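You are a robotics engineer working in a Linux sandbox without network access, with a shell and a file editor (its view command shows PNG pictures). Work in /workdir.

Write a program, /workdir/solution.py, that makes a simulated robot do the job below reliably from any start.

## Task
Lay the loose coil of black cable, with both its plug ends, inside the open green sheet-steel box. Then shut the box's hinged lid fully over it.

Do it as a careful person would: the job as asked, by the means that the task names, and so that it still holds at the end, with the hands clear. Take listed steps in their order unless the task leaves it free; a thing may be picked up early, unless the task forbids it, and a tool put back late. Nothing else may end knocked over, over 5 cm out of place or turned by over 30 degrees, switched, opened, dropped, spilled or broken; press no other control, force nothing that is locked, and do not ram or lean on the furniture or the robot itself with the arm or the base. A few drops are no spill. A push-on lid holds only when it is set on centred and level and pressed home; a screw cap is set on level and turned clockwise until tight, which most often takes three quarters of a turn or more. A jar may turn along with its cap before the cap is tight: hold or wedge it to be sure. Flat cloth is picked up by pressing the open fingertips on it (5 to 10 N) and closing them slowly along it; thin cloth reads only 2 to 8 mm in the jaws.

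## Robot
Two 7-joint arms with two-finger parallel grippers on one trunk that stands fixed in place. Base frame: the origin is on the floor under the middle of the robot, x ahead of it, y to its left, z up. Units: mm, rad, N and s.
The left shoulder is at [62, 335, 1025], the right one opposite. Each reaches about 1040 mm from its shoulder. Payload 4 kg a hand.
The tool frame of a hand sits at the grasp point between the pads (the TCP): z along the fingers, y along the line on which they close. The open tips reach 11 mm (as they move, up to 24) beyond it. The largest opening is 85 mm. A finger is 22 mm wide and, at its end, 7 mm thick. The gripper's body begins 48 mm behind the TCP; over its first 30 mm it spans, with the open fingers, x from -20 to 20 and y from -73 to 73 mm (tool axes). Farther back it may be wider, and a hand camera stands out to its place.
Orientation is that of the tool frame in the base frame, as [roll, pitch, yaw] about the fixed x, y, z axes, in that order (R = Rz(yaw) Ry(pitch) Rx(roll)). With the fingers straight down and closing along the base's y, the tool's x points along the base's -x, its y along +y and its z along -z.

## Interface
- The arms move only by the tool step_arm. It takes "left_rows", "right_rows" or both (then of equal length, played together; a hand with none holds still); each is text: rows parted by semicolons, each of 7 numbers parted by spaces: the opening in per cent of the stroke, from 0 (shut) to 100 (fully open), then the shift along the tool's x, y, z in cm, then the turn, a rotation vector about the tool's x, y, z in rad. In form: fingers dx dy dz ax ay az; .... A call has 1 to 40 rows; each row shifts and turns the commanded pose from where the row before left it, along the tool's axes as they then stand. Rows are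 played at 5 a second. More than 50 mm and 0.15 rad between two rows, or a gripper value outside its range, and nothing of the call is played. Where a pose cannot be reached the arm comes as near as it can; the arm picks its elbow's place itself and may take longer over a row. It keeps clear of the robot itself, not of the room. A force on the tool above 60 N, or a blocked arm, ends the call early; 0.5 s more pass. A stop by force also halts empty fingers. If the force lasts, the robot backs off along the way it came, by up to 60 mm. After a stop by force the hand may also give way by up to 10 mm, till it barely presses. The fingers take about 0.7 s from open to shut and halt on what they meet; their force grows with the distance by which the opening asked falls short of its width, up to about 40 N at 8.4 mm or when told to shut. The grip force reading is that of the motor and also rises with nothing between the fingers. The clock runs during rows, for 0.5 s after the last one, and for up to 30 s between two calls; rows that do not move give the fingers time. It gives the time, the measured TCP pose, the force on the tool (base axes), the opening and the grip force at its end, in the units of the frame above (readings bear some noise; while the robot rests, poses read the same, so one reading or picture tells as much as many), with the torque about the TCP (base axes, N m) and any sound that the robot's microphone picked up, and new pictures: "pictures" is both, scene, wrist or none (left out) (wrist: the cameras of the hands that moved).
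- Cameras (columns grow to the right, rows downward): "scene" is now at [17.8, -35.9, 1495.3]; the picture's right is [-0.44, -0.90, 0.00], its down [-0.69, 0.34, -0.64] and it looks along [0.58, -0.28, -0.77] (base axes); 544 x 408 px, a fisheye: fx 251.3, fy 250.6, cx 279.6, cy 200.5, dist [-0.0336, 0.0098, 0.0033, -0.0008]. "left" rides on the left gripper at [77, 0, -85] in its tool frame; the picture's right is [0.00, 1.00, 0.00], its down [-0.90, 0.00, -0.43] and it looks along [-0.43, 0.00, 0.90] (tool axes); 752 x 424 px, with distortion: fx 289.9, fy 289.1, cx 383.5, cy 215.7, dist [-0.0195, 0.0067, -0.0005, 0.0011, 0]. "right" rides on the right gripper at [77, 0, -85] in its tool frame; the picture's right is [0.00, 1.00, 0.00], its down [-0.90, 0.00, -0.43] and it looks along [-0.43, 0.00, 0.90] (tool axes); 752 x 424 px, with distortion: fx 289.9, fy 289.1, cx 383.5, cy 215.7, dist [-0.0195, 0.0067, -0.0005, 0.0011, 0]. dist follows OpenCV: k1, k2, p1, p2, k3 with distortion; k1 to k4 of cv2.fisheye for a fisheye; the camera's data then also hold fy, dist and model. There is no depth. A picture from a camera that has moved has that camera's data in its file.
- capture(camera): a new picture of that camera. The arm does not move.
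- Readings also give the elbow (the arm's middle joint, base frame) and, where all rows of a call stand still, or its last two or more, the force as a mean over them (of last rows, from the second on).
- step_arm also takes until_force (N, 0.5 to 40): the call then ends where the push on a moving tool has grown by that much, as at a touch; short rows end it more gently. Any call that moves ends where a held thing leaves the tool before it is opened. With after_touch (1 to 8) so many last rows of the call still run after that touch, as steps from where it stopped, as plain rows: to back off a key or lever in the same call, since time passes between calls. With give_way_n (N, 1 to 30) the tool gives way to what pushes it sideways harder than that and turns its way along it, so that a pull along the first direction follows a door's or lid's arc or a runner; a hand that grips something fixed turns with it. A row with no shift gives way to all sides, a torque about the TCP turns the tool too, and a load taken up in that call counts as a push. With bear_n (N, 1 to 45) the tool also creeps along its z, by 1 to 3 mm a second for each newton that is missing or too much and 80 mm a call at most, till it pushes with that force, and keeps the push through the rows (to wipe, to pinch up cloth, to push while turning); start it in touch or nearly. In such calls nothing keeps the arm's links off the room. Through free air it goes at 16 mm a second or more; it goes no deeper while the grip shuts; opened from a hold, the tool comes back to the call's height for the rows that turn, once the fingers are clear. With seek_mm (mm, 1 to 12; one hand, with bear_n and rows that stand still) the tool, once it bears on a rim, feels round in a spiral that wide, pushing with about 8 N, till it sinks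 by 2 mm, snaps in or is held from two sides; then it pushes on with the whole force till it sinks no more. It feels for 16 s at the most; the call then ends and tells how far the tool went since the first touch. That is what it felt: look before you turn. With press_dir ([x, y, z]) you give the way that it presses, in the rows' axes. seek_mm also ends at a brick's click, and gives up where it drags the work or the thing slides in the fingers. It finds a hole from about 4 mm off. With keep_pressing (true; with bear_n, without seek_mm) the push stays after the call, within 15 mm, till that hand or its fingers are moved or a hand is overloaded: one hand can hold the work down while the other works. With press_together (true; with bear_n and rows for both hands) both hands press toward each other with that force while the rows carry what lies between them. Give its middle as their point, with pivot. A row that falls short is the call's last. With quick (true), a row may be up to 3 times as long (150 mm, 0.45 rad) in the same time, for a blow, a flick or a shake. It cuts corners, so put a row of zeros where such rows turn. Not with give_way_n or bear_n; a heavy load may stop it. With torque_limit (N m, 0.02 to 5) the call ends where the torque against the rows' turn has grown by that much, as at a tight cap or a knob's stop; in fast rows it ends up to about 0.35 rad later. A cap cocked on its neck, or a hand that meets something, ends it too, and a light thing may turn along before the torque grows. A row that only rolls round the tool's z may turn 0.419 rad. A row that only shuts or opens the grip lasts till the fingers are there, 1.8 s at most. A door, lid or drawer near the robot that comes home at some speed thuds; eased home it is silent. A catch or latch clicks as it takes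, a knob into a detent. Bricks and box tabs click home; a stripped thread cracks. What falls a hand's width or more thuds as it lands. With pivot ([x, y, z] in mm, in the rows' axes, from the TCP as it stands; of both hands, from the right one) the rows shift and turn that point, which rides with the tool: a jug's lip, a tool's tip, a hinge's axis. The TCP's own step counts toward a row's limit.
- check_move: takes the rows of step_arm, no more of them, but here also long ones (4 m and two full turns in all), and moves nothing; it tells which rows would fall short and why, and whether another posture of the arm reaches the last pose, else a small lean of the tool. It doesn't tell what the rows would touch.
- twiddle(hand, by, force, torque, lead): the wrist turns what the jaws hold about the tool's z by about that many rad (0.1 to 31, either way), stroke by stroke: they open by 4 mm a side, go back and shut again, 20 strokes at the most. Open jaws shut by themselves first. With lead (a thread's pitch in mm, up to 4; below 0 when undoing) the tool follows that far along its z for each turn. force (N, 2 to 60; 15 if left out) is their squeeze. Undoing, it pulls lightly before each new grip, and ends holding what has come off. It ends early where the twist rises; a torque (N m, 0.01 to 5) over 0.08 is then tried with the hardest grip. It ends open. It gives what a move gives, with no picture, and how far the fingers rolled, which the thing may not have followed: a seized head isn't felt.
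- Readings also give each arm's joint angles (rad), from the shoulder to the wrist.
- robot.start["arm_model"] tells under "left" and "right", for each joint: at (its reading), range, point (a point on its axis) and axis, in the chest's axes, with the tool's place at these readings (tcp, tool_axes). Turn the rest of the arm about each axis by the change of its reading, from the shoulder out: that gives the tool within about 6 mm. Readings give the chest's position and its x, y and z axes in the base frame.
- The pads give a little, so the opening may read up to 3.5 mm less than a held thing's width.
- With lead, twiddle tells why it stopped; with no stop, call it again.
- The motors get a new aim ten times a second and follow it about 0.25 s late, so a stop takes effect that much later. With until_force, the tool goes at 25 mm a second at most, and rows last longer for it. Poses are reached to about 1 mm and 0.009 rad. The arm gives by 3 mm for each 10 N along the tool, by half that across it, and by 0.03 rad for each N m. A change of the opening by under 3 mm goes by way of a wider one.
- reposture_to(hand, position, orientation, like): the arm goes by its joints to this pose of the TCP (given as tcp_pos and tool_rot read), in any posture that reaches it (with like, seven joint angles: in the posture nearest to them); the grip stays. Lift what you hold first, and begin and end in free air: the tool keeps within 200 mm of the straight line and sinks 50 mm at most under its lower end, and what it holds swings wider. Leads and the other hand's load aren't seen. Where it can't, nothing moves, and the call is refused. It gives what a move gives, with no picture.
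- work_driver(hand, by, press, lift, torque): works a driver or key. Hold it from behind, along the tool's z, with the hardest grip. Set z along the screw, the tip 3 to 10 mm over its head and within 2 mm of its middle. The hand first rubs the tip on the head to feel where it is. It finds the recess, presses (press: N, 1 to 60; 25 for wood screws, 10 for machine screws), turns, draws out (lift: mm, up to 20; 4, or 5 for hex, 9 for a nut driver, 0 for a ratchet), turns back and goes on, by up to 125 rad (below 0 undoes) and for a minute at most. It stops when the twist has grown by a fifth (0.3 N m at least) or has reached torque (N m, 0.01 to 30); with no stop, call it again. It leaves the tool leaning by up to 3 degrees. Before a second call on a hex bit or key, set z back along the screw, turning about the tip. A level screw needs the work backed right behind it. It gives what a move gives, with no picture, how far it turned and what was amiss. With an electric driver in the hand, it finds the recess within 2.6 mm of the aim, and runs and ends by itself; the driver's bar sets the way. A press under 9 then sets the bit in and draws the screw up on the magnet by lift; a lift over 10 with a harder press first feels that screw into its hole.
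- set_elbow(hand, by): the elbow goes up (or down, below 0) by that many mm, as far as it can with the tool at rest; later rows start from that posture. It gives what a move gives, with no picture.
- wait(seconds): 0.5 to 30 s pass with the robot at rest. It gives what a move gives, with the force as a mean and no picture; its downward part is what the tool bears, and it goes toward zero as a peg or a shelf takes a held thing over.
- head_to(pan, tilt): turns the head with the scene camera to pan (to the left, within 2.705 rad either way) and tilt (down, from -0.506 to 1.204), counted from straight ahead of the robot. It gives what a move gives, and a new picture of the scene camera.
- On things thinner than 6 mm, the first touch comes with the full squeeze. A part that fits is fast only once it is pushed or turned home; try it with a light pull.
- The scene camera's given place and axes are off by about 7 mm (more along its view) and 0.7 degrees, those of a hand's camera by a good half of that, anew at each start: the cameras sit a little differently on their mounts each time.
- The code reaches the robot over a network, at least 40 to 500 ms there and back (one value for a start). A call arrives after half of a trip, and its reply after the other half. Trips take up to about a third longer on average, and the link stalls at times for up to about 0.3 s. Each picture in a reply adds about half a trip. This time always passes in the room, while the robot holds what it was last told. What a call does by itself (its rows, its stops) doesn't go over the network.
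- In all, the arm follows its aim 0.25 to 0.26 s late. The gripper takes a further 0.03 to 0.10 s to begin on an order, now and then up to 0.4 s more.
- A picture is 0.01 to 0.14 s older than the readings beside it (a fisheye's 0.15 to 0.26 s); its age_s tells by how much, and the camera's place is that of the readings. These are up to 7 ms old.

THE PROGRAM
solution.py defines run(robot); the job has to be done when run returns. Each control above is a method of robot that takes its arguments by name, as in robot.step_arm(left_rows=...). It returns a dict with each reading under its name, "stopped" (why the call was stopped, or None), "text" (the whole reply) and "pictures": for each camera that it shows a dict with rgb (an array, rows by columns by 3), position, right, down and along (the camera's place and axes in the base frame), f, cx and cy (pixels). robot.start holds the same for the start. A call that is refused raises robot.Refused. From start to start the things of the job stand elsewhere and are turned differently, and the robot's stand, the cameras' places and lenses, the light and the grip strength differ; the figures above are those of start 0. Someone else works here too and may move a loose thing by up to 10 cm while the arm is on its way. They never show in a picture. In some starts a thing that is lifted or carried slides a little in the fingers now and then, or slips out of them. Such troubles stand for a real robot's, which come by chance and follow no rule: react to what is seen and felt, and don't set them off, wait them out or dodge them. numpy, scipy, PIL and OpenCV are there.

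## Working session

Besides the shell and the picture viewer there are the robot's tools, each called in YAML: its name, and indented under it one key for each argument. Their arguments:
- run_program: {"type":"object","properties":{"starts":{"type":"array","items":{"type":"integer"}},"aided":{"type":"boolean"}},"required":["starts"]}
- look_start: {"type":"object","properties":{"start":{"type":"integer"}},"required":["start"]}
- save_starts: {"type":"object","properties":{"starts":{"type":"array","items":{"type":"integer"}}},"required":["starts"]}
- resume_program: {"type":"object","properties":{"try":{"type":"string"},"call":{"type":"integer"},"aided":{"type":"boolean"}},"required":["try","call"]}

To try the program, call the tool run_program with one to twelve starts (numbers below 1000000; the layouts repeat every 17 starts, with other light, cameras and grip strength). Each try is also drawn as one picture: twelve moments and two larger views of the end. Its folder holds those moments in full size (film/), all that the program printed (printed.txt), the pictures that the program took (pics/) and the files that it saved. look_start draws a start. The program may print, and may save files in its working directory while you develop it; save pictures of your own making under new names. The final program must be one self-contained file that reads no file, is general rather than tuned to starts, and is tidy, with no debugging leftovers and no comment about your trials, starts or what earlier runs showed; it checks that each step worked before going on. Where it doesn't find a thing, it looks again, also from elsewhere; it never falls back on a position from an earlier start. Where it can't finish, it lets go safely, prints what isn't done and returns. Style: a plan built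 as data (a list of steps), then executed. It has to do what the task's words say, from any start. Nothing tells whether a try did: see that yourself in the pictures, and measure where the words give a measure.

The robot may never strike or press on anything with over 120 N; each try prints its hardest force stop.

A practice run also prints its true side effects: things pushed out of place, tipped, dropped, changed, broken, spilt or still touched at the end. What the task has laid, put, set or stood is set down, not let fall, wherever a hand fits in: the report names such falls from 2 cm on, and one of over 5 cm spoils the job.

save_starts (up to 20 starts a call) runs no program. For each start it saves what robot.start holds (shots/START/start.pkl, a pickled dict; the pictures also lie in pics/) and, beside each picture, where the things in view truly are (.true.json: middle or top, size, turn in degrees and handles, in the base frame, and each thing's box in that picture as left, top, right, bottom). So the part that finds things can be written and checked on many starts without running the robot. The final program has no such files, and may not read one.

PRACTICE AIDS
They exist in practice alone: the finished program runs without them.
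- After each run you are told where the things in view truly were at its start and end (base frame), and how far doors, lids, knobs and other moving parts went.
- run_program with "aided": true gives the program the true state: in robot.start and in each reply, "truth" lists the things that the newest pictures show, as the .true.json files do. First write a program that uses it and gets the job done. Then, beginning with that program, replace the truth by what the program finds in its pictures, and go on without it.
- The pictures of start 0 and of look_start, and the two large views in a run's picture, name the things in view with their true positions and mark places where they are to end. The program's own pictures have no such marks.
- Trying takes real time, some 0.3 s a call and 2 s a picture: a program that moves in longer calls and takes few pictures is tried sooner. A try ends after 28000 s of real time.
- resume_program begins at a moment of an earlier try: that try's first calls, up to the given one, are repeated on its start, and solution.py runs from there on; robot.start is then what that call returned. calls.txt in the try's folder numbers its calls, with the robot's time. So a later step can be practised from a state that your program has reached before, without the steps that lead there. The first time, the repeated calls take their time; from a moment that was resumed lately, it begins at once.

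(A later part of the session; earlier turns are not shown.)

```bash
cd /workdir; cat src/40_plan.py; cat src/50_job.py
```

```text
# ---------------------------------------------------------------- planning

CARRY_HEIGHT = 25.0  # of the cable over the bench
RIM_CLEARANCE = 22.0  # of the cable over the box's rim
HOVER = 75.0  # of the open fingers over the coil, for a close look
SAFE_GAP = 7.0

Transfer = namedtuple("Transfer", "arm around side lean hover")
Route = namedtuple("Route", "to_box over goal inside")


def pinch(cable, around, side, lean=np.zeros(3)):
    """The tool pose that pinches the coil's bundle, one finger inside the coil and one outside."""
    spoke = cable @ pose(turn=Z * around)
    middle = apply(spoke, COIL_RADIUS * X)
    tangent = spoke[:3, 1]
    down = -Z + lean if tilt(cable) < 0.3 else -Z + tangent * tangent[2] * 0.5 + lean
    closing = unit(np.cross(down, tangent))
    tool = aimed(middle, down, side * np.cross(closing, down))
    return tool @ pose(Z * (BUNDLE_RADIUS - 1 - TIP_REACH))


def leans(arm, point):
    """Upright first, then ever more leaning away from the shoulder, which adds reach."""
    outward = unit((point - arm.shoulder) * (1, 1, 0))
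    return [outward * np.tan(np.radians(degrees)) for degrees in (0, 7, 14)]


def places_in_box(arm, box, hold):
    """Poses of the cable on the box's floor that the hand can give it, the best first.

    hold is the tool's pose in the cable's frame.
    """
    facing_front = heading(box.frame) - np.pi / 2 - heading(hold)
    for lean, twist in product(leans(arm, box.at(0, 0, 0)), (0, 0.25, -0.25, 0.5, -0.5)):
        flat = pose(box.at(0, 0, WALL + BUNDLE_RADIUS), Z * (facing_front + twist))
        outline = apply(inverse(box.frame) @ flat, CABLE_OUTLINE)[:, :2]
        options = []
        for shift in np.arange(-30, 31, 6):
            cable = shifted(flat, box.frame[:3, :2] @ ((shift, 0) - (outline.min(0) + outline.max(0)) / 2))
            cable = turned(cable, np.cross(-Z, lean), cable[:3, 3])
            tool = cable @ hold
            if box.room(cable) > 12 and arm.stretch(shifted(tool, Z * (HEIGHT + RIM_CLEARANCE))) < arm.STRETCH:
                gap = box.gap([tool, shifted(tool, 40 * Z)], hand_blocks(RELEASE_OPENING))
                options.append((min(gap, box.room(cable) - 6), cable))
        margin, cable = max(options, key=lambda option: option[0], default=(0, None))
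        if margin > SAFE_GAP:
            yield cable


def sweep(start, end, long_way):
    """Poses from start to end that turn about the vertical, the short or the long way round."""
    turn = wrapped(heading(end) - heading(start))
    if long_way:
        turn -= np.sign(turn) * 2 * np.pi
    count = int(abs(turn) / 0.4) + 1
    return [shifted(turned(start, Z * turn * share, start[:3, 3]), (end[:3, 3] - start[:3, 3]) * share)
            for share in np.arange(1, count) / count] + [end]


def at_height(cable, height):
    """The cable's pose, moved up or down till its lowest point is at this height."""
    return shifted(cable, Z * (height + BUNDLE_RADIUS - apply(cable, CABLE_OUTLINE)[:, 2].min()))


def near_end(box):
    """Which end of the box, along its x, faces the robot."""
    return -1.0 if box.frame[:2, 0] @ box.frame[:2, 3] > 0 else 1.0


def routes_into_box(arm, box, cable, hold):
    """Ways for the cable into the box: low over the bench, then up and over the near end."""
    end, low, high = near_end(box), box.bench + CARRY_HEIGHT, box.bench + HEIGHT + RIM_CLEARANCE
    for goal in places_in_box(arm, box, hold):
        above = at_height(goal, high)
        if box.room(cable) > -8:
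            lifted = at_height(cable, low + 10)
            yield Route([lifted], sweep(lifted, at_height(goal, low + 10), False), goal, True)
            continue
        along = apply(inverse(box.frame) @ goal, CABLE_OUTLINE)[:, 0] * end
        brink = shifted(above, box.frame[:3, 0] * end * (HALF_LENGTH + 12 - along.min()))
        for height, run_up, long_way in product((low, high), (25, 90), (False, True)):
            lifted = at_height(cable, height)
            before = at_height(shifted(brink, box.frame[:3, 0] * end * run_up), height)
            yield Route([lifted, *sweep(lifted, before, long_way), brink], [above], goal, True)


def routes_to_bench(arm, box, cable, hold):
    """Ways for the cable to the bench in front of the box's near end, where either hand reaches it."""
    low, high = box.bench + CARRY_HEIGHT, box.bench + HEIGHT + RIM_CLEARANCE
    for height, turn in product((low, high), (0, 0.7, -0.7, 1.5, -1.5)):
        lifted = at_height(cable, max(height, apply(cable, CABLE_OUTLINE)[:, 2].min() + 15))
        above = turned(lifted, Z * turn, lifted[:3, 3])
        above[:2, 3] = box.at(near_end(box) * (HALF_LENGTH + 150), 20, 0)[:2]
        yield Route([lifted], sweep(lifted, above, False), at_height(above, box.bench), False)


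def workable(arm, angles, box, cable, hold, routes):
    """The first of the routes that the arm can follow with hand and cable clear of the box."""
    for route in routes(arm, box, cable, hold):
        way = track([*route.to_box, *route.over, route.goal], 20, 0.2)
        tools = [p @ hold for p in way]
        if (max(arm.stretch(p) for p in tools) < arm.STRETCH
                and box.gap(way, CABLE_BLOCKS) > min(SAFE_GAP, box.gap([cable], CABLE_BLOCKS) - 2)
                and box.gap(tools, hand_blocks(2 * BUNDLE_RADIUS)) > SAFE_GAP / 2
                and arm.follows(angles, [p @ hold for p in (*route.to_box, *route.over, route.goal)]) is not None):
            return route
    return None


def plan_transfer(arms, box, cable):
    """The hand and the pinch that take the cable into the box or, failing that, to a better spot."""
    arounds = np.radians([180, 155, 205, 130, 230, 105, 255, 80, 280])
    best = None
    for routes, leaning in ((routes_into_box, 0), (routes_to_bench, 0), (routes_into_box, 1),
                            (routes_to_bench, 1), (routes_to_bench, 2)):
        for around in arounds:
            for arm, side in product(arms, (1, -1)):
                lean = leans(arm, cable[:3, 3])[leaning]
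                tool = pinch(cable, around, side, lean)
                hover = shifted(tool, HOVER * Z)
                if box.gap(track([hover, tool], 20, 1), hand_blocks(PINCH_OPENING)) < SAFE_GAP:
                    continue
                angles = arm.posture(hover)
                route = angles is not None and workable(arm, angles, box, cable, inverse(cable) @ tool, routes)
                if route:
                    way = [cable, *route.to_box, *route.over]
                    cost = sum(np.linalg.norm(turn_between(a, b)) for a, b in zip(way, way[1:]))
                    cost += 30 * tilt(route.goal)
                    if best is None or cost < best[0]:
                        best = cost, Transfer(arm, around, side, lean, hover)
            if best:
                return best[1]
    raise Setback("neither hand can get at the cable")


def handle_grip(box, end, angle, back=0.0):
    """The tool pose that holds the handle at one end, coming along the hinge and a little downward."""
    along = -end * X * np.cos(0.35) - Z * np.sin(0.35)
    point = (HANDLE - 6 * X) * (end, 1, 1)
    return box.lid(angle) @ aimed(point - back * along, along, Z)


def off_the_lid(box, end):
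    """The poses by which the hand leaves the handle of the shut lid."""
    return [handle_grip(box, end, 0, 45), shifted(handle_grip(box, end, 0, 75), 70 * Z)]


def plan_lid(arms, box):
    """The hand, and the end of the handle, with which the lid can be led all the way down."""
    for end, arm in product((near_end(box), -near_end(box)), arms):
        angles = arm.posture(handle_grip(box, end, box.angle, 160))
        arc = [handle_grip(box, end, angle) for angle in np.linspace(box.angle, 0, 12)]
        if angles is not None and arm.follows(angles, arc + off_the_lid(box, end)) is not None:
            return arm, end
    raise Setback("neither hand can lead the lid down")


def vantage(target, bearing, reach, pitch):
    """The tool pose whose camera sees the target, clear of the fingers, from this side and distance."""
    side = np.cos(bearing) * X + np.sin(bearing) * Y
    camera = target + reach * (np.sin(pitch) * side + np.cos(pitch) * Z)
    lean = pitch - 0.25
    return aimed(camera, -np.sin(lean) * side - np.cos(lean) * Z, side) @ pose(-CAMERA_PLACE)


# ---------------------------------------------------------------- the job

class Job:
    """What is known of the things, and the steps of the job."""

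    def __init__(self, robot):
        self.robot = robot
        self.readings = dict(robot.start)
        self.arms = [Arm(self, "right"), Arm(self, "left")]
        self.camera_shift = {}
        self.views = []
        self.box = self.cable = None
        self.transfer = self.route = self.hold = self.lid_end = None

    # ---- means

    def call(self, control, **arguments):
        try:
            reply = getattr(self.robot, control)(**arguments)
        except self.robot.Refused as why:
            raise Setback(f"{control} was refused: {why}") from why
        self.readings.update(reply)
        return reply

    def look(self, camera):
        view = View(self.call("capture", camera=camera)["pictures"][camera])
        view.truth = self.readings.get("truth")
        return view

    def rise(self, arm):
        """Take the hand up into free air."""
        height = self.box.bench + 340
        straight_up = [shifted(arm.tool, Z * by) for by in range(0, int(height - arm.tool[2, 3]), 10)]
        reachable = [tool for tool in straight_up if arm.stretch(tool) < arm.STRETCH - 8]
        goal = arm.raised(arm.tool, height)
        if distance(arm.tool, goal) > 15:
            arm.move(*reachable[-1:], goal)

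    def park(self, arm):
        """Swing the arm out to its own side."""
        bearing = 0.5 * np.sign(arm.shoulder[1]) * arm.axes[0, 2]
        angles = np.array([bearing, 0.1, 0, 1.45, 0, 1.59, np.clip(arm.angles[6], -2.7, 2.7)])
        goal = arm.forward(angles)[0]
        if distance(arm.tool, goal) > 40:
            self.rise(arm)
            arm.swing(goal, angles)

    def travel(self, arm, goal, opening):
        """Bring an empty hand to a pose, with the other one out of its way."""
        for other in self.arms:
            if other is not arm:
                self.park(other)
        self.arm = arm
        angles, straight = arm.posture(goal), arm.follows(arm.angles, [goal])
        if angles is None:
            raise Setback(f"the {arm.name} hand can't reach there")
        near_or_high = distance(arm.tool, goal) < 150 or max(arm.tool[2, 3], goal[2, 3]) > self.box.bench + 190
        if (straight is None or np.abs(straight - angles).max() > 1.0 or not near_or_high
                or self.box.gap(track([arm.tool, goal], 30, 0.2), hand_blocks(STROKE)) < 15):
            self.rise(arm)
            ready = arm.raised(goal, self.box.bench + 340)
            ready_angles = arm.follows(angles, [ready])
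            arm.swing(ready, angles if ready_angles is None else ready_angles)
        arm.opening = opening
        arm.move(goal)

    def look_at(self, target, reach, pitch, bearings):
        """A hand camera's view of the target from the first of these sides that can be had, or None."""
        arms = sorted(self.arms, key=lambda arm: arm is not self.arm)
        for arm, bearing in product(arms, bearings):
            goal = vantage(target, bearing, reach, pitch)
            if arm.posture(goal) is not None and self.box.gap([goal], hand_blocks(STROKE)) > 25:
                self.travel(arm, goal, STROKE)
                return self.look(arm.name)
        return None

    def front_bearings(self):
        return heading(self.box.frame) - np.pi / 2 + np.array([0, -0.7, 0.7, -1.4, 1.4])

    def check_hold(self):
        if not 9 < self.arm.width < 24:
            raise Setback("the cable is not in the fingers")

    def let_go(self):
        """Set down or ease down whatever the hand holds, and draw the hand back."""
        arm = self.arm
        if self.hold is not None:
            self.cable = arm.tool @ inverse(self.hold)
            self.hold = None
            if arm.width > 6:
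                arm.feel(shifted(arm.tool, Z * (self.box.bench + 15 - arm.tool[2, 3])), force=3)
                arm.grip(RELEASE_OPENING)
        if self.box is not None and arm.tool[2, 3] < self.box.bench + 60:
            arm.move(shifted(arm.tool, Z * (self.box.bench + 100 - arm.tool[2, 3])))

    # ---- steps

    def find_box(self):
        self.views = [self.look(camera) for camera in ("scene", "left", "right")]
        self.box = locate_box(self.views)
        view = self.look_at(self.box.at(0, 0, 60), 330, 0.45, self.front_bearings())
        self.box = fit_box(self.box, [view])
        self.views.append(view)

    def find_cable(self):
        if not self.views:
            self.views = [self.look_at(self.cable[:3, 3], 320, 0.25, self.front_bearings())]
        self.cable, self.views = locate_cable(self.views, self.box) , []
        if self.cable is None:
            raise Setback("the cable is not to be seen")

    def reach_for_cable(self):
        self.transfer = plan = plan_transfer(self.arms, self.box, self.cable)
        self.travel(plan.arm, plan.hover, PINCH_OPENING)
        self.views = [self.look(plan.arm.name)]
        cable = locate_cable(self.views, self.box)
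        if cable is None:
            self.views = []
            raise Setback("the cable is no longer there")
        if distance(cable, self.cable) > 25 or abs(wrapped(heading(cable) - heading(self.cable))) > 0.4:
            raise Setback("the cable lies elsewhere now")
        self.cable, self.views = cable, []

    def pinch_cable(self):
        arm, plan = self.arm, self.transfer
        tool = pinch(self.cable, plan.around, plan.side, plan.lean)
        arm.move(shifted(tool, 45 * Z), shifted(tool, 22 * Z))
        if arm.feel(shifted(tool, -9 * Z), force=4):
            if arm.tool[2, 3] > tool[2, 3] + 3:
                raise Setback("a finger came down on something")
            arm.move(shifted(arm.tool, 2.6 * Z))
        arm.grip(0)
        self.hold = inverse(self.cable) @ arm.tool
        self.check_hold()

    def carry_cable(self):
        arm, box = self.arm, self.box
        for routes in (routes_into_box, routes_to_bench):
            self.route = route = workable(arm, arm.angles, box, self.cable, self.hold, routes)
            if route:
                break
        else:
            raise Setback("there is no clear way for the cable")
        arm.move(route.to_box[0] @ self.hold, step=15)
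        self.check_hold()
        self.look(arm.name)
        if route.to_box[1:]:
            arm.move(*[p @ self.hold for p in route.to_box[1:]], step=20, turn_step=0.1)
            self.check_hold()
            self.look(arm.name)
        arm.move(*[p @ self.hold for p in route.over], step=20, turn_step=0.1)
        self.check_hold()
        self.look(arm.name)

    def set_cable_down(self):
        arm, goal = self.arm, self.route.goal @ self.hold
        if not arm.feel(shifted(goal, -8 * Z), force=3):
            raise Setback("the cable did not come to rest")
        self.check_hold()
        if arm.tool[2, 3] > goal[2, 3] + 15:
            raise Setback("the cable came down on something")
        self.cable, self.hold = arm.tool @ inverse(self.hold), None
        arm.grip(RELEASE_OPENING)
        arm.move(shifted(goal, Z * (HEIGHT + RIM_CLEARANCE)))
        if not self.route.inside:
            raise Setback("the cable has only been brought nearer")

    def check_cable(self):
        view = self.look_at(self.box.at(0, -10, 10), 270, 0.25, self.front_bearings())
        self.box = fit_box(self.box, [view])
        self.cable = locate_cable([view], self.box)
        if not self.box.holds(self.cable):
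            raise Setback("the cable is not all in the box")

    def take_handle(self):
        arm, end = plan_lid(self.arms, self.box)
        self.travel(arm, handle_grip(self.box, end, self.box.angle, 160), HANDLE_OPENING)
        self.box = fit_box(self.box, [self.look(arm.name)])
        arm.move(handle_grip(self.box, end, self.box.angle, 80))
        self.box = fit_box(self.box, [self.look(arm.name)])
        if arm.feel(handle_grip(self.box, end, self.box.angle), force=4):
            raise Setback("the hand met something on its way to the handle")
        arm.grip(0)
        self.lid_end = end
        if not 4 < arm.width < 13:
            raise Setback("the handle is not in the fingers")

    def ease_lid_down(self):
        arm, box, end = self.arm, self.box, self.lid_end
        marks = np.linspace(box.angle, np.radians(5), 4)
        for start, stop in zip(marks, marks[1:]):
            arm.move(*[handle_grip(box, end, angle) for angle in np.linspace(start, stop, 13)[1:]])
            if not 4 < arm.width < 13:
                raise Setback("the handle left the fingers")
        arm.feel(*[handle_grip(box, end, angle) for angle in np.radians(np.arange(4.7, -5, -0.3))], force=5)
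        arm.grip(RELEASE_OPENING)
        arm.move(*off_the_lid(box, end))
        self.lid_end = None

    def check_lid(self):
        self.box = fit_box(Box(*self.box.values[:4], 0), [self.look(self.arm.name)])
        if self.box.angle > 0.03:
            raise Setback("the lid is not shut")

    def clear_hands(self):
        for arm in self.arms:
            self.park(arm)


Step = namedtuple("Step", "what action back_to")

PLAN = [
    Step("find the box", Job.find_box, back_to=Job.find_box),
    Step("find the cable", Job.find_cable, back_to=Job.find_cable),
    Step("reach for the cable", Job.reach_for_cable, back_to=Job.find_cable),
    Step("pinch the coil", Job.pinch_cable, back_to=Job.find_cable),
    Step("carry the cable over the box", Job.carry_cable, back_to=Job.find_cable),
    Step("set the cable down in the box", Job.set_cable_down, back_to=Job.find_cable),
    Step("see that the whole cable is inside", Job.check_cable, back_to=Job.find_cable),
    Step("take the lid by its handle", Job.take_handle, back_to=Job.take_handle),
    Step("ease the lid down", Job.ease_lid_down, back_to=Job.check_lid),
    Step("see that the lid is shut", Job.check_lid, back_to=Job.take_handle),
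    Step("take the hands clear", Job.clear_hands, back_to=Job.clear_hands),
]
TRIES = 4  # for each step


def run(robot):
    job, failures, index = Job(robot), Counter(), 0
    actions = [step.action for step in PLAN]
    while index < len(PLAN):
        step = PLAN[index]
        try:
            step.action(job)
            index += 1
        except Setback as why:
            print(f"Could not {step.what}: {why}.")
            failures[index] += 1
            job.let_go()
            if failures[index] == TRIES:
                print("Not done: " + "; ".join(rest.what for rest in PLAN[index:]) + ".")
                return
            index = actions.index(step.back_to)
    print("The cable lies in the box and the lid is shut.")
```

```bash
cd /workdir; cat dev/aid.py dev/log.py dev/cam.py dev/data.py dev/mont.py; cat /tmp/t.py
```

```text
# ---- development only: the true state stands in for perception
class View:
    def __init__(s,p): s.p=p
def _thing(views,name,key):
    for v in views[::-1]:
        for t in v.truth or []:
            if t['name']==name and key in t: return t
def locate_box(views):
    t=_thing(views,'steel battery box','top'); return Box(*t['top'][:2],780,np.radians(t['yaw']))
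def fit_box(box,views):
    t=_thing(views,'steel battery box','centre') or _thing(views,'steel battery box','top'); l=_thing(views,'battery box lid','now')
    if not t: return box
    return Box(*(t.get('centre') or t['top'])[:2],780,np.radians(t['yaw']),np.radians(l['now']) if l else box.angle)
def locate_cable(views,box):
    t=_thing(views,'coiled cable','centre')
    if not t: return None
    if 12<t['tilt']<168: print('TILTED',t); return None
    return pose(t['centre'],Z*np.radians(t['yaw']))@pose(-21.3*X)
# ---- development only: log every call, and keep pictures with their readings
import pickle as _pk
np.set_printoptions(precision=1,suppress=True,linewidth=200)
_call=Job.call; _shots=[]
def _logged(self,control,**kw):
    import sys
    r=_call(self,control,**kw); R=self.readings
    f=sys._getframe(1); who=[]
    while f and f.f_code.co_name!='run': who.append(f.f_code.co_name); f=f.f_back
    h='left' if 'left_rows' in kw else 'right' if 'right_rows' in kw else kw.get('hand')
    self.n=getattr(self,'n',0)+1
    if h: print('%3d %6.1f %s %s %s w%.1f F%s q%s %s %s'%(self.n,R['t'],who[-1],h[0],R[h+'_tcp_pos'],R[h+'_width'],R[h+'_wrist_force'],np.array(R[h+'_joint angles']),(r['stopped'] or '').split(';')[0][:90],[l[:100] for l in r['text'].split('\n') if l.startswith('heard') or 'reach' in l] or ''))
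    for c,p in r.get('pictures',{}).items():
        T={}
        for t in r.get('truth',[]):
            if t['name'] in('coiled cable','steel battery box','battery box lid'): T.setdefault(t['name'],{}).update(t)
        k=T.get('coiled cable'); b=T.get('steel battery box'); l=T.get('battery box lid')
        print('%3d        %s PIC %s'%(self.n,who[-1],c),k and (k['centre'],k['yaw'],k['tilt']),b and (b.get('centre') or b.get('top'),b['yaw']),l and l['now'])
        q=dict(p); q['png']=cv2.imencode('.png',q.pop('rgb'))[1]
        _shots.append(dict(n=self.n,step=who[-1],camera=c,pic=q,truth=T,hold=self.hold,box=None if self.box is None else self.box.values,readings={a:b for a,b in R.items() if a not in('pictures','truth','text','arm_model')}))
    return r
Job.call=_logged
_run=run
def run(robot):
    try: _run(robot)
    finally: _pk.dump(_shots,open('shots.pkl','wb'))
import numpy as np, cv2, json
def load(path):
    p=json.load(open(path.replace('.png','.json')))
    for k in ['position','right','down','along','dist']: p[k]=np.array(p[k],float)
    p['rgb']=cv2.imread(path)[:,:,::-1].copy(); return p
def project(p,X):
    X=np.asarray(X,float); d=X-p['position']
    x,y,z=d@p['right'],d@p['down'],d@p['along']
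    k=p['dist']
    if p['model']=='fisheye':
        r=np.hypot(x,y)+1e-9; t=np.arctan2(r,z); t2=t*t
        s=t*(1+t2*(k[0]+t2*(k[1]+t2*(k[2]+t2*k[3]))))/r; a,b=x*s,y*s
    else:
        z=np.maximum(z,1e-3); x=x/z;y=y/z; r2=x*x+y*y; s=1+r2*(k[0]+r2*(k[1]+r2*k[4]))
        a=x*s+2*k[2]*x*y+k[3]*(r2+2*x*x); b=y*s+k[2]*(r2+2*y*y)+2*k[3]*x*y
    return np.stack([p['cx']+p['f']*a,p['cy']+p['fy']*b],-1)
def ray(p,uv):
    uv=np.asarray(uv,float).reshape(-1,1,2); K=np.array([[p['f'],0,p['cx']],[0,p['fy'],p['cy']],[0,0,1]])
    n=(cv2.fisheye.undistortPoints(uv,K,p['dist']) if p['model']=='fisheye' else cv2.undistortPoints(uv,K,p['dist'])).reshape(-1,2)
    d=n[:,:1]*p['right']+n[:,1:]*p['down']+p['along']; return d/np.linalg.norm(d,axis=1,keepdims=True)
def ortho(p,origin,ex,ey,w,h,res):
    i,j=np.meshgrid((np.arange(w)-(w-1)/2)*res,(np.arange(h)-(h-1)/2)*res)
    uv=project(p,np.asarray(origin)+i[...,None]*ex+j[...,None]*ey).astype(np.float32)
    return cv2.remap(p['rgb'],uv[...,0],uv[...,1],cv2.INTER_CUBIC)
import pickle,json,numpy as np,cv2
def start(s):
    st=pickle.load(open(f'/workdir/shots/{s}/start.pkl','rb')); T={}
    for c in ['scene','left','right']:
        for t in json.load(open(f'/workdir/shots/{s}/pics/000_{c}.true.json'))['things']:
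            T.setdefault(t['name'],{}).update(t)
    return st,T
import sys,cv2,numpy as np
out=sys.argv[1]; n=int(sys.argv[2]); fs=sys.argv[3:]
ims=[cv2.imread(f) for f in fs]
H=max(i.shape[0] for i in ims); W=max(i.shape[1] for i in ims)
o=[]
for f,i in zip(fs,ims):
    c=np.zeros((H,W,3),np.uint8); c[:i.shape[0],:i.shape[1]]=i
    cv2.putText(c,'/'.join(f.split('/')[-3:]).replace('/pics',''),(5,15),0,0.5,(0,255,255),1); o.append(c)
while len(o)%n: o.append(o[0]*0)
cv2.imwrite(out,np.vstack([np.hstack(o[i:i+n]) for i in range(0,len(o),n)]))
import sys,time; sys.path.insert(0,'/workdir/dev')
from data import *
exec(''.join(open(f'/workdir/src/{f}').read() for f in ['10_head.py','30_arm.py','40_plan.py']))
np.set_printoptions(precision=2,suppress=True,linewidth=170)
class O: pass
for s in range(17):
    st,T=start(s); rig=O(); rig.robot=O(); rig.robot.start=st; rig.readings=st
    arms=[Arm(rig,'right'),Arm(rig,'left')]
    t=T['steel battery box']; box=Box(*t['top'][:2],780,np.radians(t['yaw']))
    t=T['coiled cable']; cable=pose(t['centre'],Z*np.radians(t['yaw']))@pose(-21.3*X)
    t0=time.time(); p=plan_transfer(arms,box,cable); t1=time.time()
    q=p.arm.posture(p.hover); hold=inverse(cable)@pinch(cable,p.around,p.side,p.lean)
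    r=workable(p.arm,q,box,cable,hold,routes_into_box)
    a,e=plan_lid(arms,box)
    print(s,p.arm.name,np.degrees(p.around),p.side,p.lean,q,'%.1fs'%(t1-t0), r and (len(r.to_box),(inverse(box.frame)@r.goal@hold)[:3,3],round(tilt(r.goal),2),round(r.to_box[0][2,3])),a.name,e,a.posture(handle_grip(box,e,box.angle,170)))
```

run_program:
  starts: [2,3,4,5]
  aided: true

```text
start 2: the program ran to its end; ended at 200 s after 69 calls; force stops 0; side effects: none; picture: runs/008_start2/film.png
truly, at the start (base frame, mm): coiled cable middle [456.0, 166.0, 787.0], turned 30.0 degrees; steel battery box top [658.0, -120.0, 783.0], turned -45.0 degrees; battery box lid middle [724.0, -54.0, 927.0], turned to 105.0 degrees (shut 0.0, open 105.0)
truly, at the end (base frame, mm): battery box lid middle [655.0, -122.0, 859.0], turned to -0.0 degrees (shut 0.0, open 105.0)
truly, parts that move: battery box lid turns from 0 (shut) to 105 (open) degrees: 105 at the start, 0 to 105 on the way, -0 at the end; transmitter model wheel turns from 0 (shut) to 360 (open) degrees: -0 at the start, -0 to -0 on the way, -0 at the end; pitch stick turns from 0 (shut) to 24 (open) degrees: -0.1 at the start, -0.1 to -0.1 on the way, -0.1 at the end; roll stick turns from 0 (shut) to 22 (open) degrees: -0 at the start, -0 to -0 on the way, -0 at the end; yaw stick turns from 0 (shut) to 22 (open) degrees: -0 at the start, -0 to -0 on the way, -0 at the end
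 q[ 0.5  1.   0.4  1.1 -0.3  1.1 -2.5]  
 49  140.9 set_cable_down r [638.2, -99.7, 906.7] w31.9 F[0.5, 0.3, 0.1] q[ 0.5  0.9  0.4  1.  -0.3  1.3 -2.5]  
 50  142.1 check_cable r [657.1, -121.6, 967.7] w85.2 F[-0.2, 0.4, -0.9] q[ 0.5  0.9  0.4  0.8 -0.3  1.5 -2.5]  
 51        check_cable PIC right ([675.0, -133.0, 791.0], -41.0, 0) ([658.0, -120.0, 817.0], -45.0) 105.0
 52  144.5 take_handle r [563.9, -153.0, 1120.3] w85.2 F[0.3, 0.4, 0.3] q[ 0.5  0.6  0.4  0.9 -0.2  1.7 -2.5]  
 53  147.8 take_handle r [373.5, -499.6, 1140.4] w85.2 F[0.3, -0.5, 0.5] q[-0.4  0.1  0.1  1.5 -0.   1.6 -2.5]  
 54  163.8 take_handle l [657.3, 140.6, 1120.1] w85.1 F[-0.5, 0.2, 0.5] q[-0.3  0.7 -0.1  1.8  1.3 -1.4 -2.4]  
 55  165.6 take_handle l [656.8, 138.8, 948.5] w50.5 F[0.3, 0.2, 0.0] q[-0.3  1.1 -0.1  1.7  1.3 -1.5 -2.1]  
 56        take_handle PIC left ([675.0, -133.0, 791.0], -41.0, 0) ([658.0, -120.0, 817.0], -45.0) 105.0
 57  166.9 take_handle l [690.3, 69.5, 951.8] w50.5 F[0.8, -0.3, -0.1] q[-0.1  1.1 -0.2  1.6  1.2 -1.4 -2.1]  
 58        take_handle PIC left ([675.0, -133.0, 791.0], -41.0, 0) ([658.0, -120.0, 817.0], -45.0) 105.0
 59  171.8 take_handle l [726.3, -5.0, 961.9] w50.5 F[-0.1, -0.6, -0.1] q[-0.   1.1 -0.2  1.5  1.1 -1.3 -2.2]  
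 60  173.9 take_handle l [726.0, -5.2, 961.5] w8.1 F[-0.1, -0.7, -0.3] q[-0.   1.1 -0.2  1.5  1.1 -1.3 -2.2]  
 61  176.9 ease_lid_down l [678.7, -51.3, 977.1] w8.1 F[-0.1, 0.1, -4.4] q[ 0.2  0.9 -0.1  1.7  1.1 -1.1 -1.7]  
 62  179.9 ease_lid_down l [632.4, -98.4, 951.8] w8.1 F[-1.0, 1.0, -1.6] q[ 0.4  0.8  0.   1.9  0.8 -0.9 -1.1]  
 63  182.9 ease_lid_down l [604.3, -125.3, 893.8] w8.1 F[1.3, 0.8, 0.1] q[ 0.8  0.9  0.3  2.   0.3 -1.  -0.4]  
 64  187.7 ease_lid_down l [601.7, -127.8, 885.4] w8.1 F[0.3, 0.7, -2.0] q[ 0.9  0.9  0.3  2.   0.2 -1.  -0.3] stopped in row 21 (left hand): the force on the tool changed by as much as was asked 
 65  189.3 ease_lid_down l [601.6, -129.2, 885.3] w32.5 F[0.3, 0.6, 0.6] q[ 0.9  0.9  0.3  2.   0.2 -1.  -0.3]  
 66  190.9 ease_lid_down l [553.9, -76.3, 981.2] w32.5 F[0.6, -0.5, 0.3] q[ 0.9  0.6  0.3  2.2  0.3 -0.9 -0.3]  
 67        check_lid PIC left ([675.0, -133.0, 791.0], -41.0, 0) ([657.0, -120.0, 817.0], -45.0) -0.0
 68  193.6 clear_hands l [550.2, -76.9, 1119.2] w32.5 F[-0.9, 0.0, -0.5] q[ 0.8  0.3  0.2  2.   0.6 -0.4 -0.5]  
 69  200.3 clear_hands l [373.3, 499.8, 1139.8] w32.5 F[0.6, -0.3, -0.1] q[-0.4  0.1  0.1  1.5 -0.   1.6 -0.3]  
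The cable lies in the box and the lid is shut.

start 3: the program ran to its end; ended at 133 s after 44 calls; force stops 0; side effects: none; picture: runs/008_start3/film.png
truly, at the start (base frame, mm): coiled cable middle [379.0, 93.0, 787.0], turned 143.0 degrees; steel battery box top [693.0, -85.0, 783.0], turned -45.0 degrees; battery box lid middle [759.0, -19.0, 927.0], turned to 105.0 degrees (shut 0.0, open 105.0)
truly, at the end (base frame, mm): battery box lid middle [690.0, -87.0, 859.0], turned to -0.0 degrees (shut 0.0, open 105.0)
truly, parts that move: battery box lid turns from 0 (shut) to 105 (open) degrees: 105 at the start, 0 to 105 on the way, -0 at the end
  0.7  0.8 -0.7  1.3 -2.5]  
 24   65.2 set_cable_down r [672.8, -65.0, 904.9] w32.1 F[-0.4, -0.1, -1.5] q[ 0.6  1.1  0.7  0.7 -0.6  1.5 -2.5]  
 25   66.7 check_cable r [693.4, -85.3, 966.3] w85.4 F[0.6, -0.1, -0.2] q[ 0.5  1.1  0.7  0.4 -0.6  1.8 -2.6]  
 26        check_cable PIC right ([709.0, -100.0, 791.0], -45.0, 0) ([693.0, -85.0, 817.0], -45.0) 105.0
 27   69.7 take_handle r [553.0, -138.8, 1120.9] w85.4 F[-0.3, 1.2, -0.7] q[ 0.7  0.6  0.8  0.9 -0.5  1.8 -2.4]  
 28   73.8 take_handle r [373.7, -499.9, 1140.1] w85.4 F[0.4, -0.9, -0.3] q[-0.4  0.1  0.1  1.5 -0.   1.6 -2.6]  
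 29   92.1 take_handle l [692.1, 175.4, 1120.2] w85.0 F[0.6, -0.3, -0.4] q[-0.3  0.8 -0.1  1.6  1.4 -1.4 -2.5]  
 30   94.1 take_handle l [692.4, 173.9, 946.8] w50.6 F[0.2, 0.1, 0.5] q[-0.3  1.1 -0.1  1.6  1.4 -1.5 -2.2]  
 31        take_handle PIC left ([709.0, -100.0, 791.0], -45.0, 0) ([693.0, -85.0, 817.0], -45.0) 105.0
 32   96.6 take_handle l [727.0, 104.3, 954.4] w50.6 F[-0.9, 0.2, -0.6] q[-0.2  1.1 -0.1  1.5  1.3 -1.4 -2.3]  
 33        take_handle PIC left ([709.0, -100.0, 791.0], -45.0, 0) ([693.0, -85.0, 817.0], -45.0) 105.0
 34  102.0 take_handle l [761.6, 30.8, 962.0] w50.6 F[0.4, -0.5, 0.4] q[-0.1  1.2 -0.2  1.4  1.2 -1.3 -2.3]  
 35  104.9 take_handle l [761.7, 30.7, 961.6] w7.7 F[-0.9, 1.7, -0.2] q[-0.1  1.2 -0.2  1.3  1.2 -1.3 -2.3]  
 36  108.8 ease_lid_down l [712.6, -18.8, 976.4] w7.7 F[0.3, 0.4, -4.1] q[ 0.1  1.  -0.1  1.6  1.2 -1.1 -1.8]  
 37  112.0 ease_lid_down l [667.7, -62.1, 952.1] w7.7 F[0.9, 1.2, -2.5] q[ 0.3  0.8  0.   1.8  0.9 -0.9 -1.1]  
 38  115.1 ease_lid_down l [639.3, -91.2, 895.1] w7.7 F[-0.7, 0.7, 0.7] q[ 0.7  0.9  0.3  1.9  0.4 -1.  -0.5]  
 39  119.2 ease_lid_down l [636.0, -93.6, 885.8] w7.7 F[1.4, 0.9, -1.2] q[ 0.7  0.9  0.3  1.9  0.4 -1.  -0.4] stopped in row 17 (left hand): the force on the tool changed by as much as was asked ['heard: thud']
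 40  121.7 ease_lid_down l [637.6, -93.3, 885.7] w32.6 F[1.0, -0.1, 0.0] q[ 0.7  0.9  0.3  1.9  0.4 -1.  -0.4]  
 41  123.5 ease_lid_down l [587.1, -42.4, 980.0] w32.6 F[-0.5, 0.0, 0.4] q[ 0.7  0.6  0.3  2.1  0.5 -0.9 -0.4]  
 42        check_lid PIC left ([707.0, -101.0, 791.0], -45.0, 0) ([692.0, -86.0, 817.0], -45.0) -0.0
 43  125.8 clear_hands l [586.2, -42.8, 1121.5] w32.6 F[-0.2, 0.0, -0.2] q[ 0.7  0.3  0.2  2.   0.8 -0.5 -0.7]  
 44  132.7 clear_hands l [373.9, 500.1, 1140.4] w32.6 F[0.4, -0.1, -0.1] q[-0.5  0.1  0.   1.4 -0.   1.6 -0.4]  
The cable lies in the box and the lid is shut.

start 4: the program ran to its end; ended at 145 s after 57 calls; force stops 0; side effects: none; picture: runs/008_start4/film.png
truly, at the start (base frame, mm): coiled cable middle [400.0, 50.0, 787.0], turned -15.0 degrees; steel battery box top [622.0, -85.0, 783.0], turned -45.0 degrees; battery box lid middle [688.0, -19.0, 927.0], turned to 105.0 degrees (shut 0.0, open 105.0); steel battery box middle [622.0, -85.0, 817.0], turned -45.0 degrees; orange left-turning propeller middle [725.0, 89.0, 783.0], turned -126.0 degrees
truly, at the end (base frame, mm): battery box lid middle [621.0, -87.0, 859.0], turned to -0.0 degrees (shut 0.0, open 105.0)
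truly, parts that move: battery box lid turns from 0 (shut) to 105 (open) degrees: 105 at the start, -0 to 105 on the way, -0 at the end; beeper switch turns from -16 (shut) to 16 (open) degrees: -16 at the start, -16 to -16 on the way, -16 at the end; transmitter model wheel turns from 0 (shut) to 360 (open) degrees: -0 at the start, -0 to -0 on the way, -0 at the end; roll stick turns from 0 (shut) to 22 (open) degrees: -0 at the start, -0 to -0 on the way, -0 at the end; yaw stick turns from 0 (shut) to 22 (open) degrees: -0 at the start, -0 to -0 on the way, -0 at the end
 0.2, -0.3] q[ 0.4  0.6 -0.6  0.9  0.3  1.7  1.5]  
 37   82.4 check_cable l [373.5, 499.6, 1140.5] w32.0 F[0.4, -0.3, 0.4] q[-0.5  0.1  0.   1.5 -0.   1.6  1.6]  
 38   86.9 check_cable r [620.1, -84.6, 964.7] w85.2 F[-0.1, -0.3, 0.4] q[ 0.3  0.8 -0.2  0.9  0.2  1.4 -2.9]  
 39        check_cable PIC right ([635.0, -95.0, 791.0], -49.0, 0) ([622.0, -85.0, 817.0], -45.0) 105.0
 40   90.0 take_handle r [539.2, -123.1, 1122.5] w85.2 F[-1.0, -1.2, -0.5] q[ 0.3  0.5 -0.3  0.9  0.1  1.7 -2.8]  
 41   93.0 take_handle r [373.6, -500.8, 1140.4] w85.2 F[-0.8, -0.4, 0.1] q[-0.4  0.1  0.1  1.5 -0.   1.6 -2.7]  
 42  105.4 take_handle l [620.7, 174.9, 1119.8] w32.0 F[1.2, 0.7, 0.4] q[-0.4  0.7 -0.2  1.8  1.4 -1.4 -2.4]  
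 43  107.4 take_handle l [621.0, 175.9, 949.5] w50.1 F[0.0, 0.0, 0.2] q[-0.4  1.1 -0.2  1.8  1.5 -1.5 -2. ]  
 44        take_handle PIC left ([635.0, -95.0, 791.0], -49.0, 0) ([622.0, -85.0, 817.0], -45.0) 105.0
 45  109.4 take_handle l [655.2, 101.2, 952.4] w50.1 F[-0.1, -0.5, -0.4] q[-0.2  1.1 -0.2  1.8  1.3 -1.4 -2.1]  
 46        take_handle PIC left ([635.0, -95.0, 791.0], -49.0, 0) ([622.0, -85.0, 817.0], -45.0) 105.0
 47  114.8 take_handle l [690.7, 32.9, 960.5] w50.1 F[-0.6, -0.1, 0.0] q[-0.1  1.1 -0.3  1.6  1.2 -1.3 -2.1]  
 48  116.8 take_handle l [690.7, 33.2, 960.3] w7.9 F[0.0, 0.2, 0.8] q[-0.1  1.1 -0.3  1.6  1.2 -1.3 -2.1]  
 49  120.1 ease_lid_down l [641.7, -16.9, 977.4] w7.9 F[1.8, -0.1, -4.5] q[ 0.   0.9 -0.2  1.8  1.1 -1.1 -1.6]  
 50  123.3 ease_lid_down l [596.3, -62.9, 951.0] w7.9 F[-1.5, 0.8, 0.5] q[ 0.3  0.8 -0.   2.   0.8 -1.  -0.9]  
 51  126.6 ease_lid_down l [568.3, -90.8, 894.7] w7.9 F[0.0, -0.5, 1.3] q[ 0.7  0.8  0.2  2.1  0.3 -1.1 -0.3]  
 52  130.8 ease_lid_down l [566.2, -92.8, 887.6] w7.9 F[0.9, -0.9, 1.4] q[ 0.8  0.9  0.2  2.1  0.2 -1.1 -0.2] stopped in row 17 (left hand): the force on the tool changed by as much as was asked 
 53  132.8 ease_lid_down l [566.2, -92.9, 887.7] w32.4 F[-0.4, 0.5, -0.2] q[ 0.8  0.9  0.2  2.1  0.2 -1.1 -0.2]  
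 54  134.7 ease_lid_down l [517.3, -43.6, 979.7] w32.4 F[0.0, -0.3, 0.2] q[ 0.7  0.5  0.2  2.3  0.3 -1.  -0.2]  
 55        check_lid PIC left ([636.0, -96.0, 791.0], -49.0, 0) ([623.0, -86.0, 817.0], -45.0) -0.0
 56  138.0 clear_hands l [516.2, -43.4, 1119.4] w32.4 F[0.5, -0.1, 0.2] q[ 0.7  0.2  0.1  2.2  0.5 -0.5 -0.4]  
 57  144.9 clear_hands l [373.6, 499.7, 1139.9] w32.4 F[-0.9, 1.2, -0.3] q[-0.4  0.1  0.1  1.5 -0.   1.6 -0.2]  
The cable lies in the box and the lid is shut.

start 5: the program ran to its end; ended at 128 s after 44 calls; force stops 0; side effects: none; picture: runs/008_start5/film.png
truly, at the start (base frame, mm): coiled cable middle [536.0, 142.0, 787.0], turned 153.0 degrees; steel battery box top [658.0, -120.0, 783.0], turned -45.0 degrees; battery box lid middle [724.0, -54.0, 927.0], turned to 105.0 degrees (shut 0.0, open 105.0)
truly, at the end (base frame, mm): battery box lid middle [656.0, -123.0, 859.0], turned to -0.0 degrees (shut 0.0, open 105.0)
truly, parts that move: battery box lid turns from 0 (shut) to 105 (open) degrees: 105 at the start, -0 to 105 on the way, -0 at the end; beeper switch turns from -16 (shut) to 16 (open) degrees: -16 at the start, -16 to -16 on the way, -16 at the end; transmitter model wheel turns from 0 (shut) to 360 (open) degrees: -0 at the start, -0 to -0 on the way, -0 at the end; pitch stick turns from 0 (shut) to 24 (open) degrees: -0.1 at the start, -0.1 to -0.1 on the way, -0.1 at the end; roll stick turns from 0 (shut) to 22 (open) degrees: -0 at the start, -0 to -0 on the way, -0 at the end; transmitter back key slides from 0 (shut) to 1 (open) mm: -0 at the start, -0 to -0 on the way, -0 at the end
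4  0.9  0.3  1.2 -0.3  0.9 -2.4]  
 24   58.5 set_cable_down r [677.3, -143.9, 906.1] w32.4 F[-1.1, 0.3, -0.8] q[ 0.4  0.8  0.3  1.1 -0.3  1.1 -2.5]  
 25   60.4 check_cable r [659.0, -119.1, 965.9] w84.7 F[-1.4, -0.1, 0.2] q[ 0.5  0.9  0.3  0.8 -0.3  1.5 -2.6]  
 26        check_cable PIC right ([645.0, -106.0, 791.0], 135.0, 0) ([658.0, -120.0, 817.0], -45.0) 105.0
 27   63.7 take_handle r [554.8, -157.9, 1119.6] w84.7 F[-0.4, 0.2, -0.1] q[ 0.5  0.5  0.4  0.9 -0.2  1.7 -2.6]  
 28   67.3 take_handle r [373.1, -500.0, 1140.3] w84.7 F[0.1, 0.1, -0.5] q[-0.4  0.1  0.1  1.5 -0.   1.6 -2.6]  
 29   82.7 take_handle l [657.2, 139.3, 1120.2] w85.3 F[-1.0, 0.7, -0.1] q[-0.3  0.7 -0.1  1.8  1.3 -1.4 -2.4]  
 30   84.9 take_handle l [657.5, 140.0, 946.6] w50.1 F[-0.3, 0.2, -0.8] q[-0.3  1.1 -0.1  1.7  1.3 -1.5 -2.1]  
 31        take_handle PIC left ([645.0, -106.0, 791.0], 135.0, 0) ([658.0, -120.0, 817.0], -45.0) 105.0
 32   87.3 take_handle l [691.8, 68.0, 954.8] w50.1 F[0.2, 1.0, -0.4] q[-0.1  1.1 -0.2  1.6  1.2 -1.4 -2.2]  
 33        take_handle PIC left ([645.0, -106.0, 791.0], 135.0, 0) ([658.0, -120.0, 817.0], -45.0) 105.0
 34   92.9 take_handle l [724.9, -3.4, 962.1] w50.1 F[0.6, 0.6, 0.3] q[-0.   1.1 -0.2  1.5  1.2 -1.3 -2.2]  
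 35   95.0 take_handle l [724.3, -3.7, 961.4] w7.9 F[-0.3, -0.5, 0.0] q[-0.   1.1 -0.2  1.5  1.2 -1.3 -2.2]  
 36   99.3 ease_lid_down l [678.8, -52.3, 976.6] w7.9 F[0.9, 1.3, -3.9] q[ 0.2  0.9 -0.1  1.7  1.1 -1.1 -1.7]  
 37  103.5 ease_lid_down l [632.4, -98.9, 952.3] w7.9 F[-0.4, -0.3, -2.4] q[ 0.4  0.8  0.1  1.8  0.8 -0.9 -1.1]  
 38  107.0 ease_lid_down l [605.5, -124.8, 894.5] w7.9 F[-1.3, -0.3, -0.6] q[ 0.8  0.9  0.3  2.   0.3 -1.  -0.4]  
 39  112.2 ease_lid_down l [601.0, -128.6, 884.9] w7.9 F[1.7, 0.2, -1.4] q[ 0.9  0.9  0.3  2.   0.2 -1.  -0.3] stopped in row 21 (left hand): the force on the tool changed by as much as was asked 
 40  114.2 ease_lid_down l [601.0, -128.6, 884.9] w32.4 F[0.4, -0.4, -0.1] q[ 0.9  0.9  0.3  2.   0.2 -1.  -0.3]  
 41  116.1 ease_lid_down l [551.3, -78.1, 981.4] w32.4 F[0.0, 0.3, 0.5] q[ 0.9  0.6  0.4  2.2  0.3 -0.9 -0.3]  
 42        check_lid PIC left ([645.0, -107.0, 791.0], 135.0, 0) ([658.0, -121.0, 817.0], -45.0) -0.0
 43  119.8 clear_hands l [551.2, -78.4, 1118.8] w32.4 F[-0.2, 0.7, 0.1] q[ 0.8  0.3  0.3  2.   0.5 -0.4 -0.5]  
 44  127.5 clear_hands l [373.3, 499.5, 1140.5] w32.4 F[0.5, -0.5, -0.3] q[-0.4  0.1  0.1  1.5 -0.   1.6 -0.3]  
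The cable lies in the box and the lid is shut.
```

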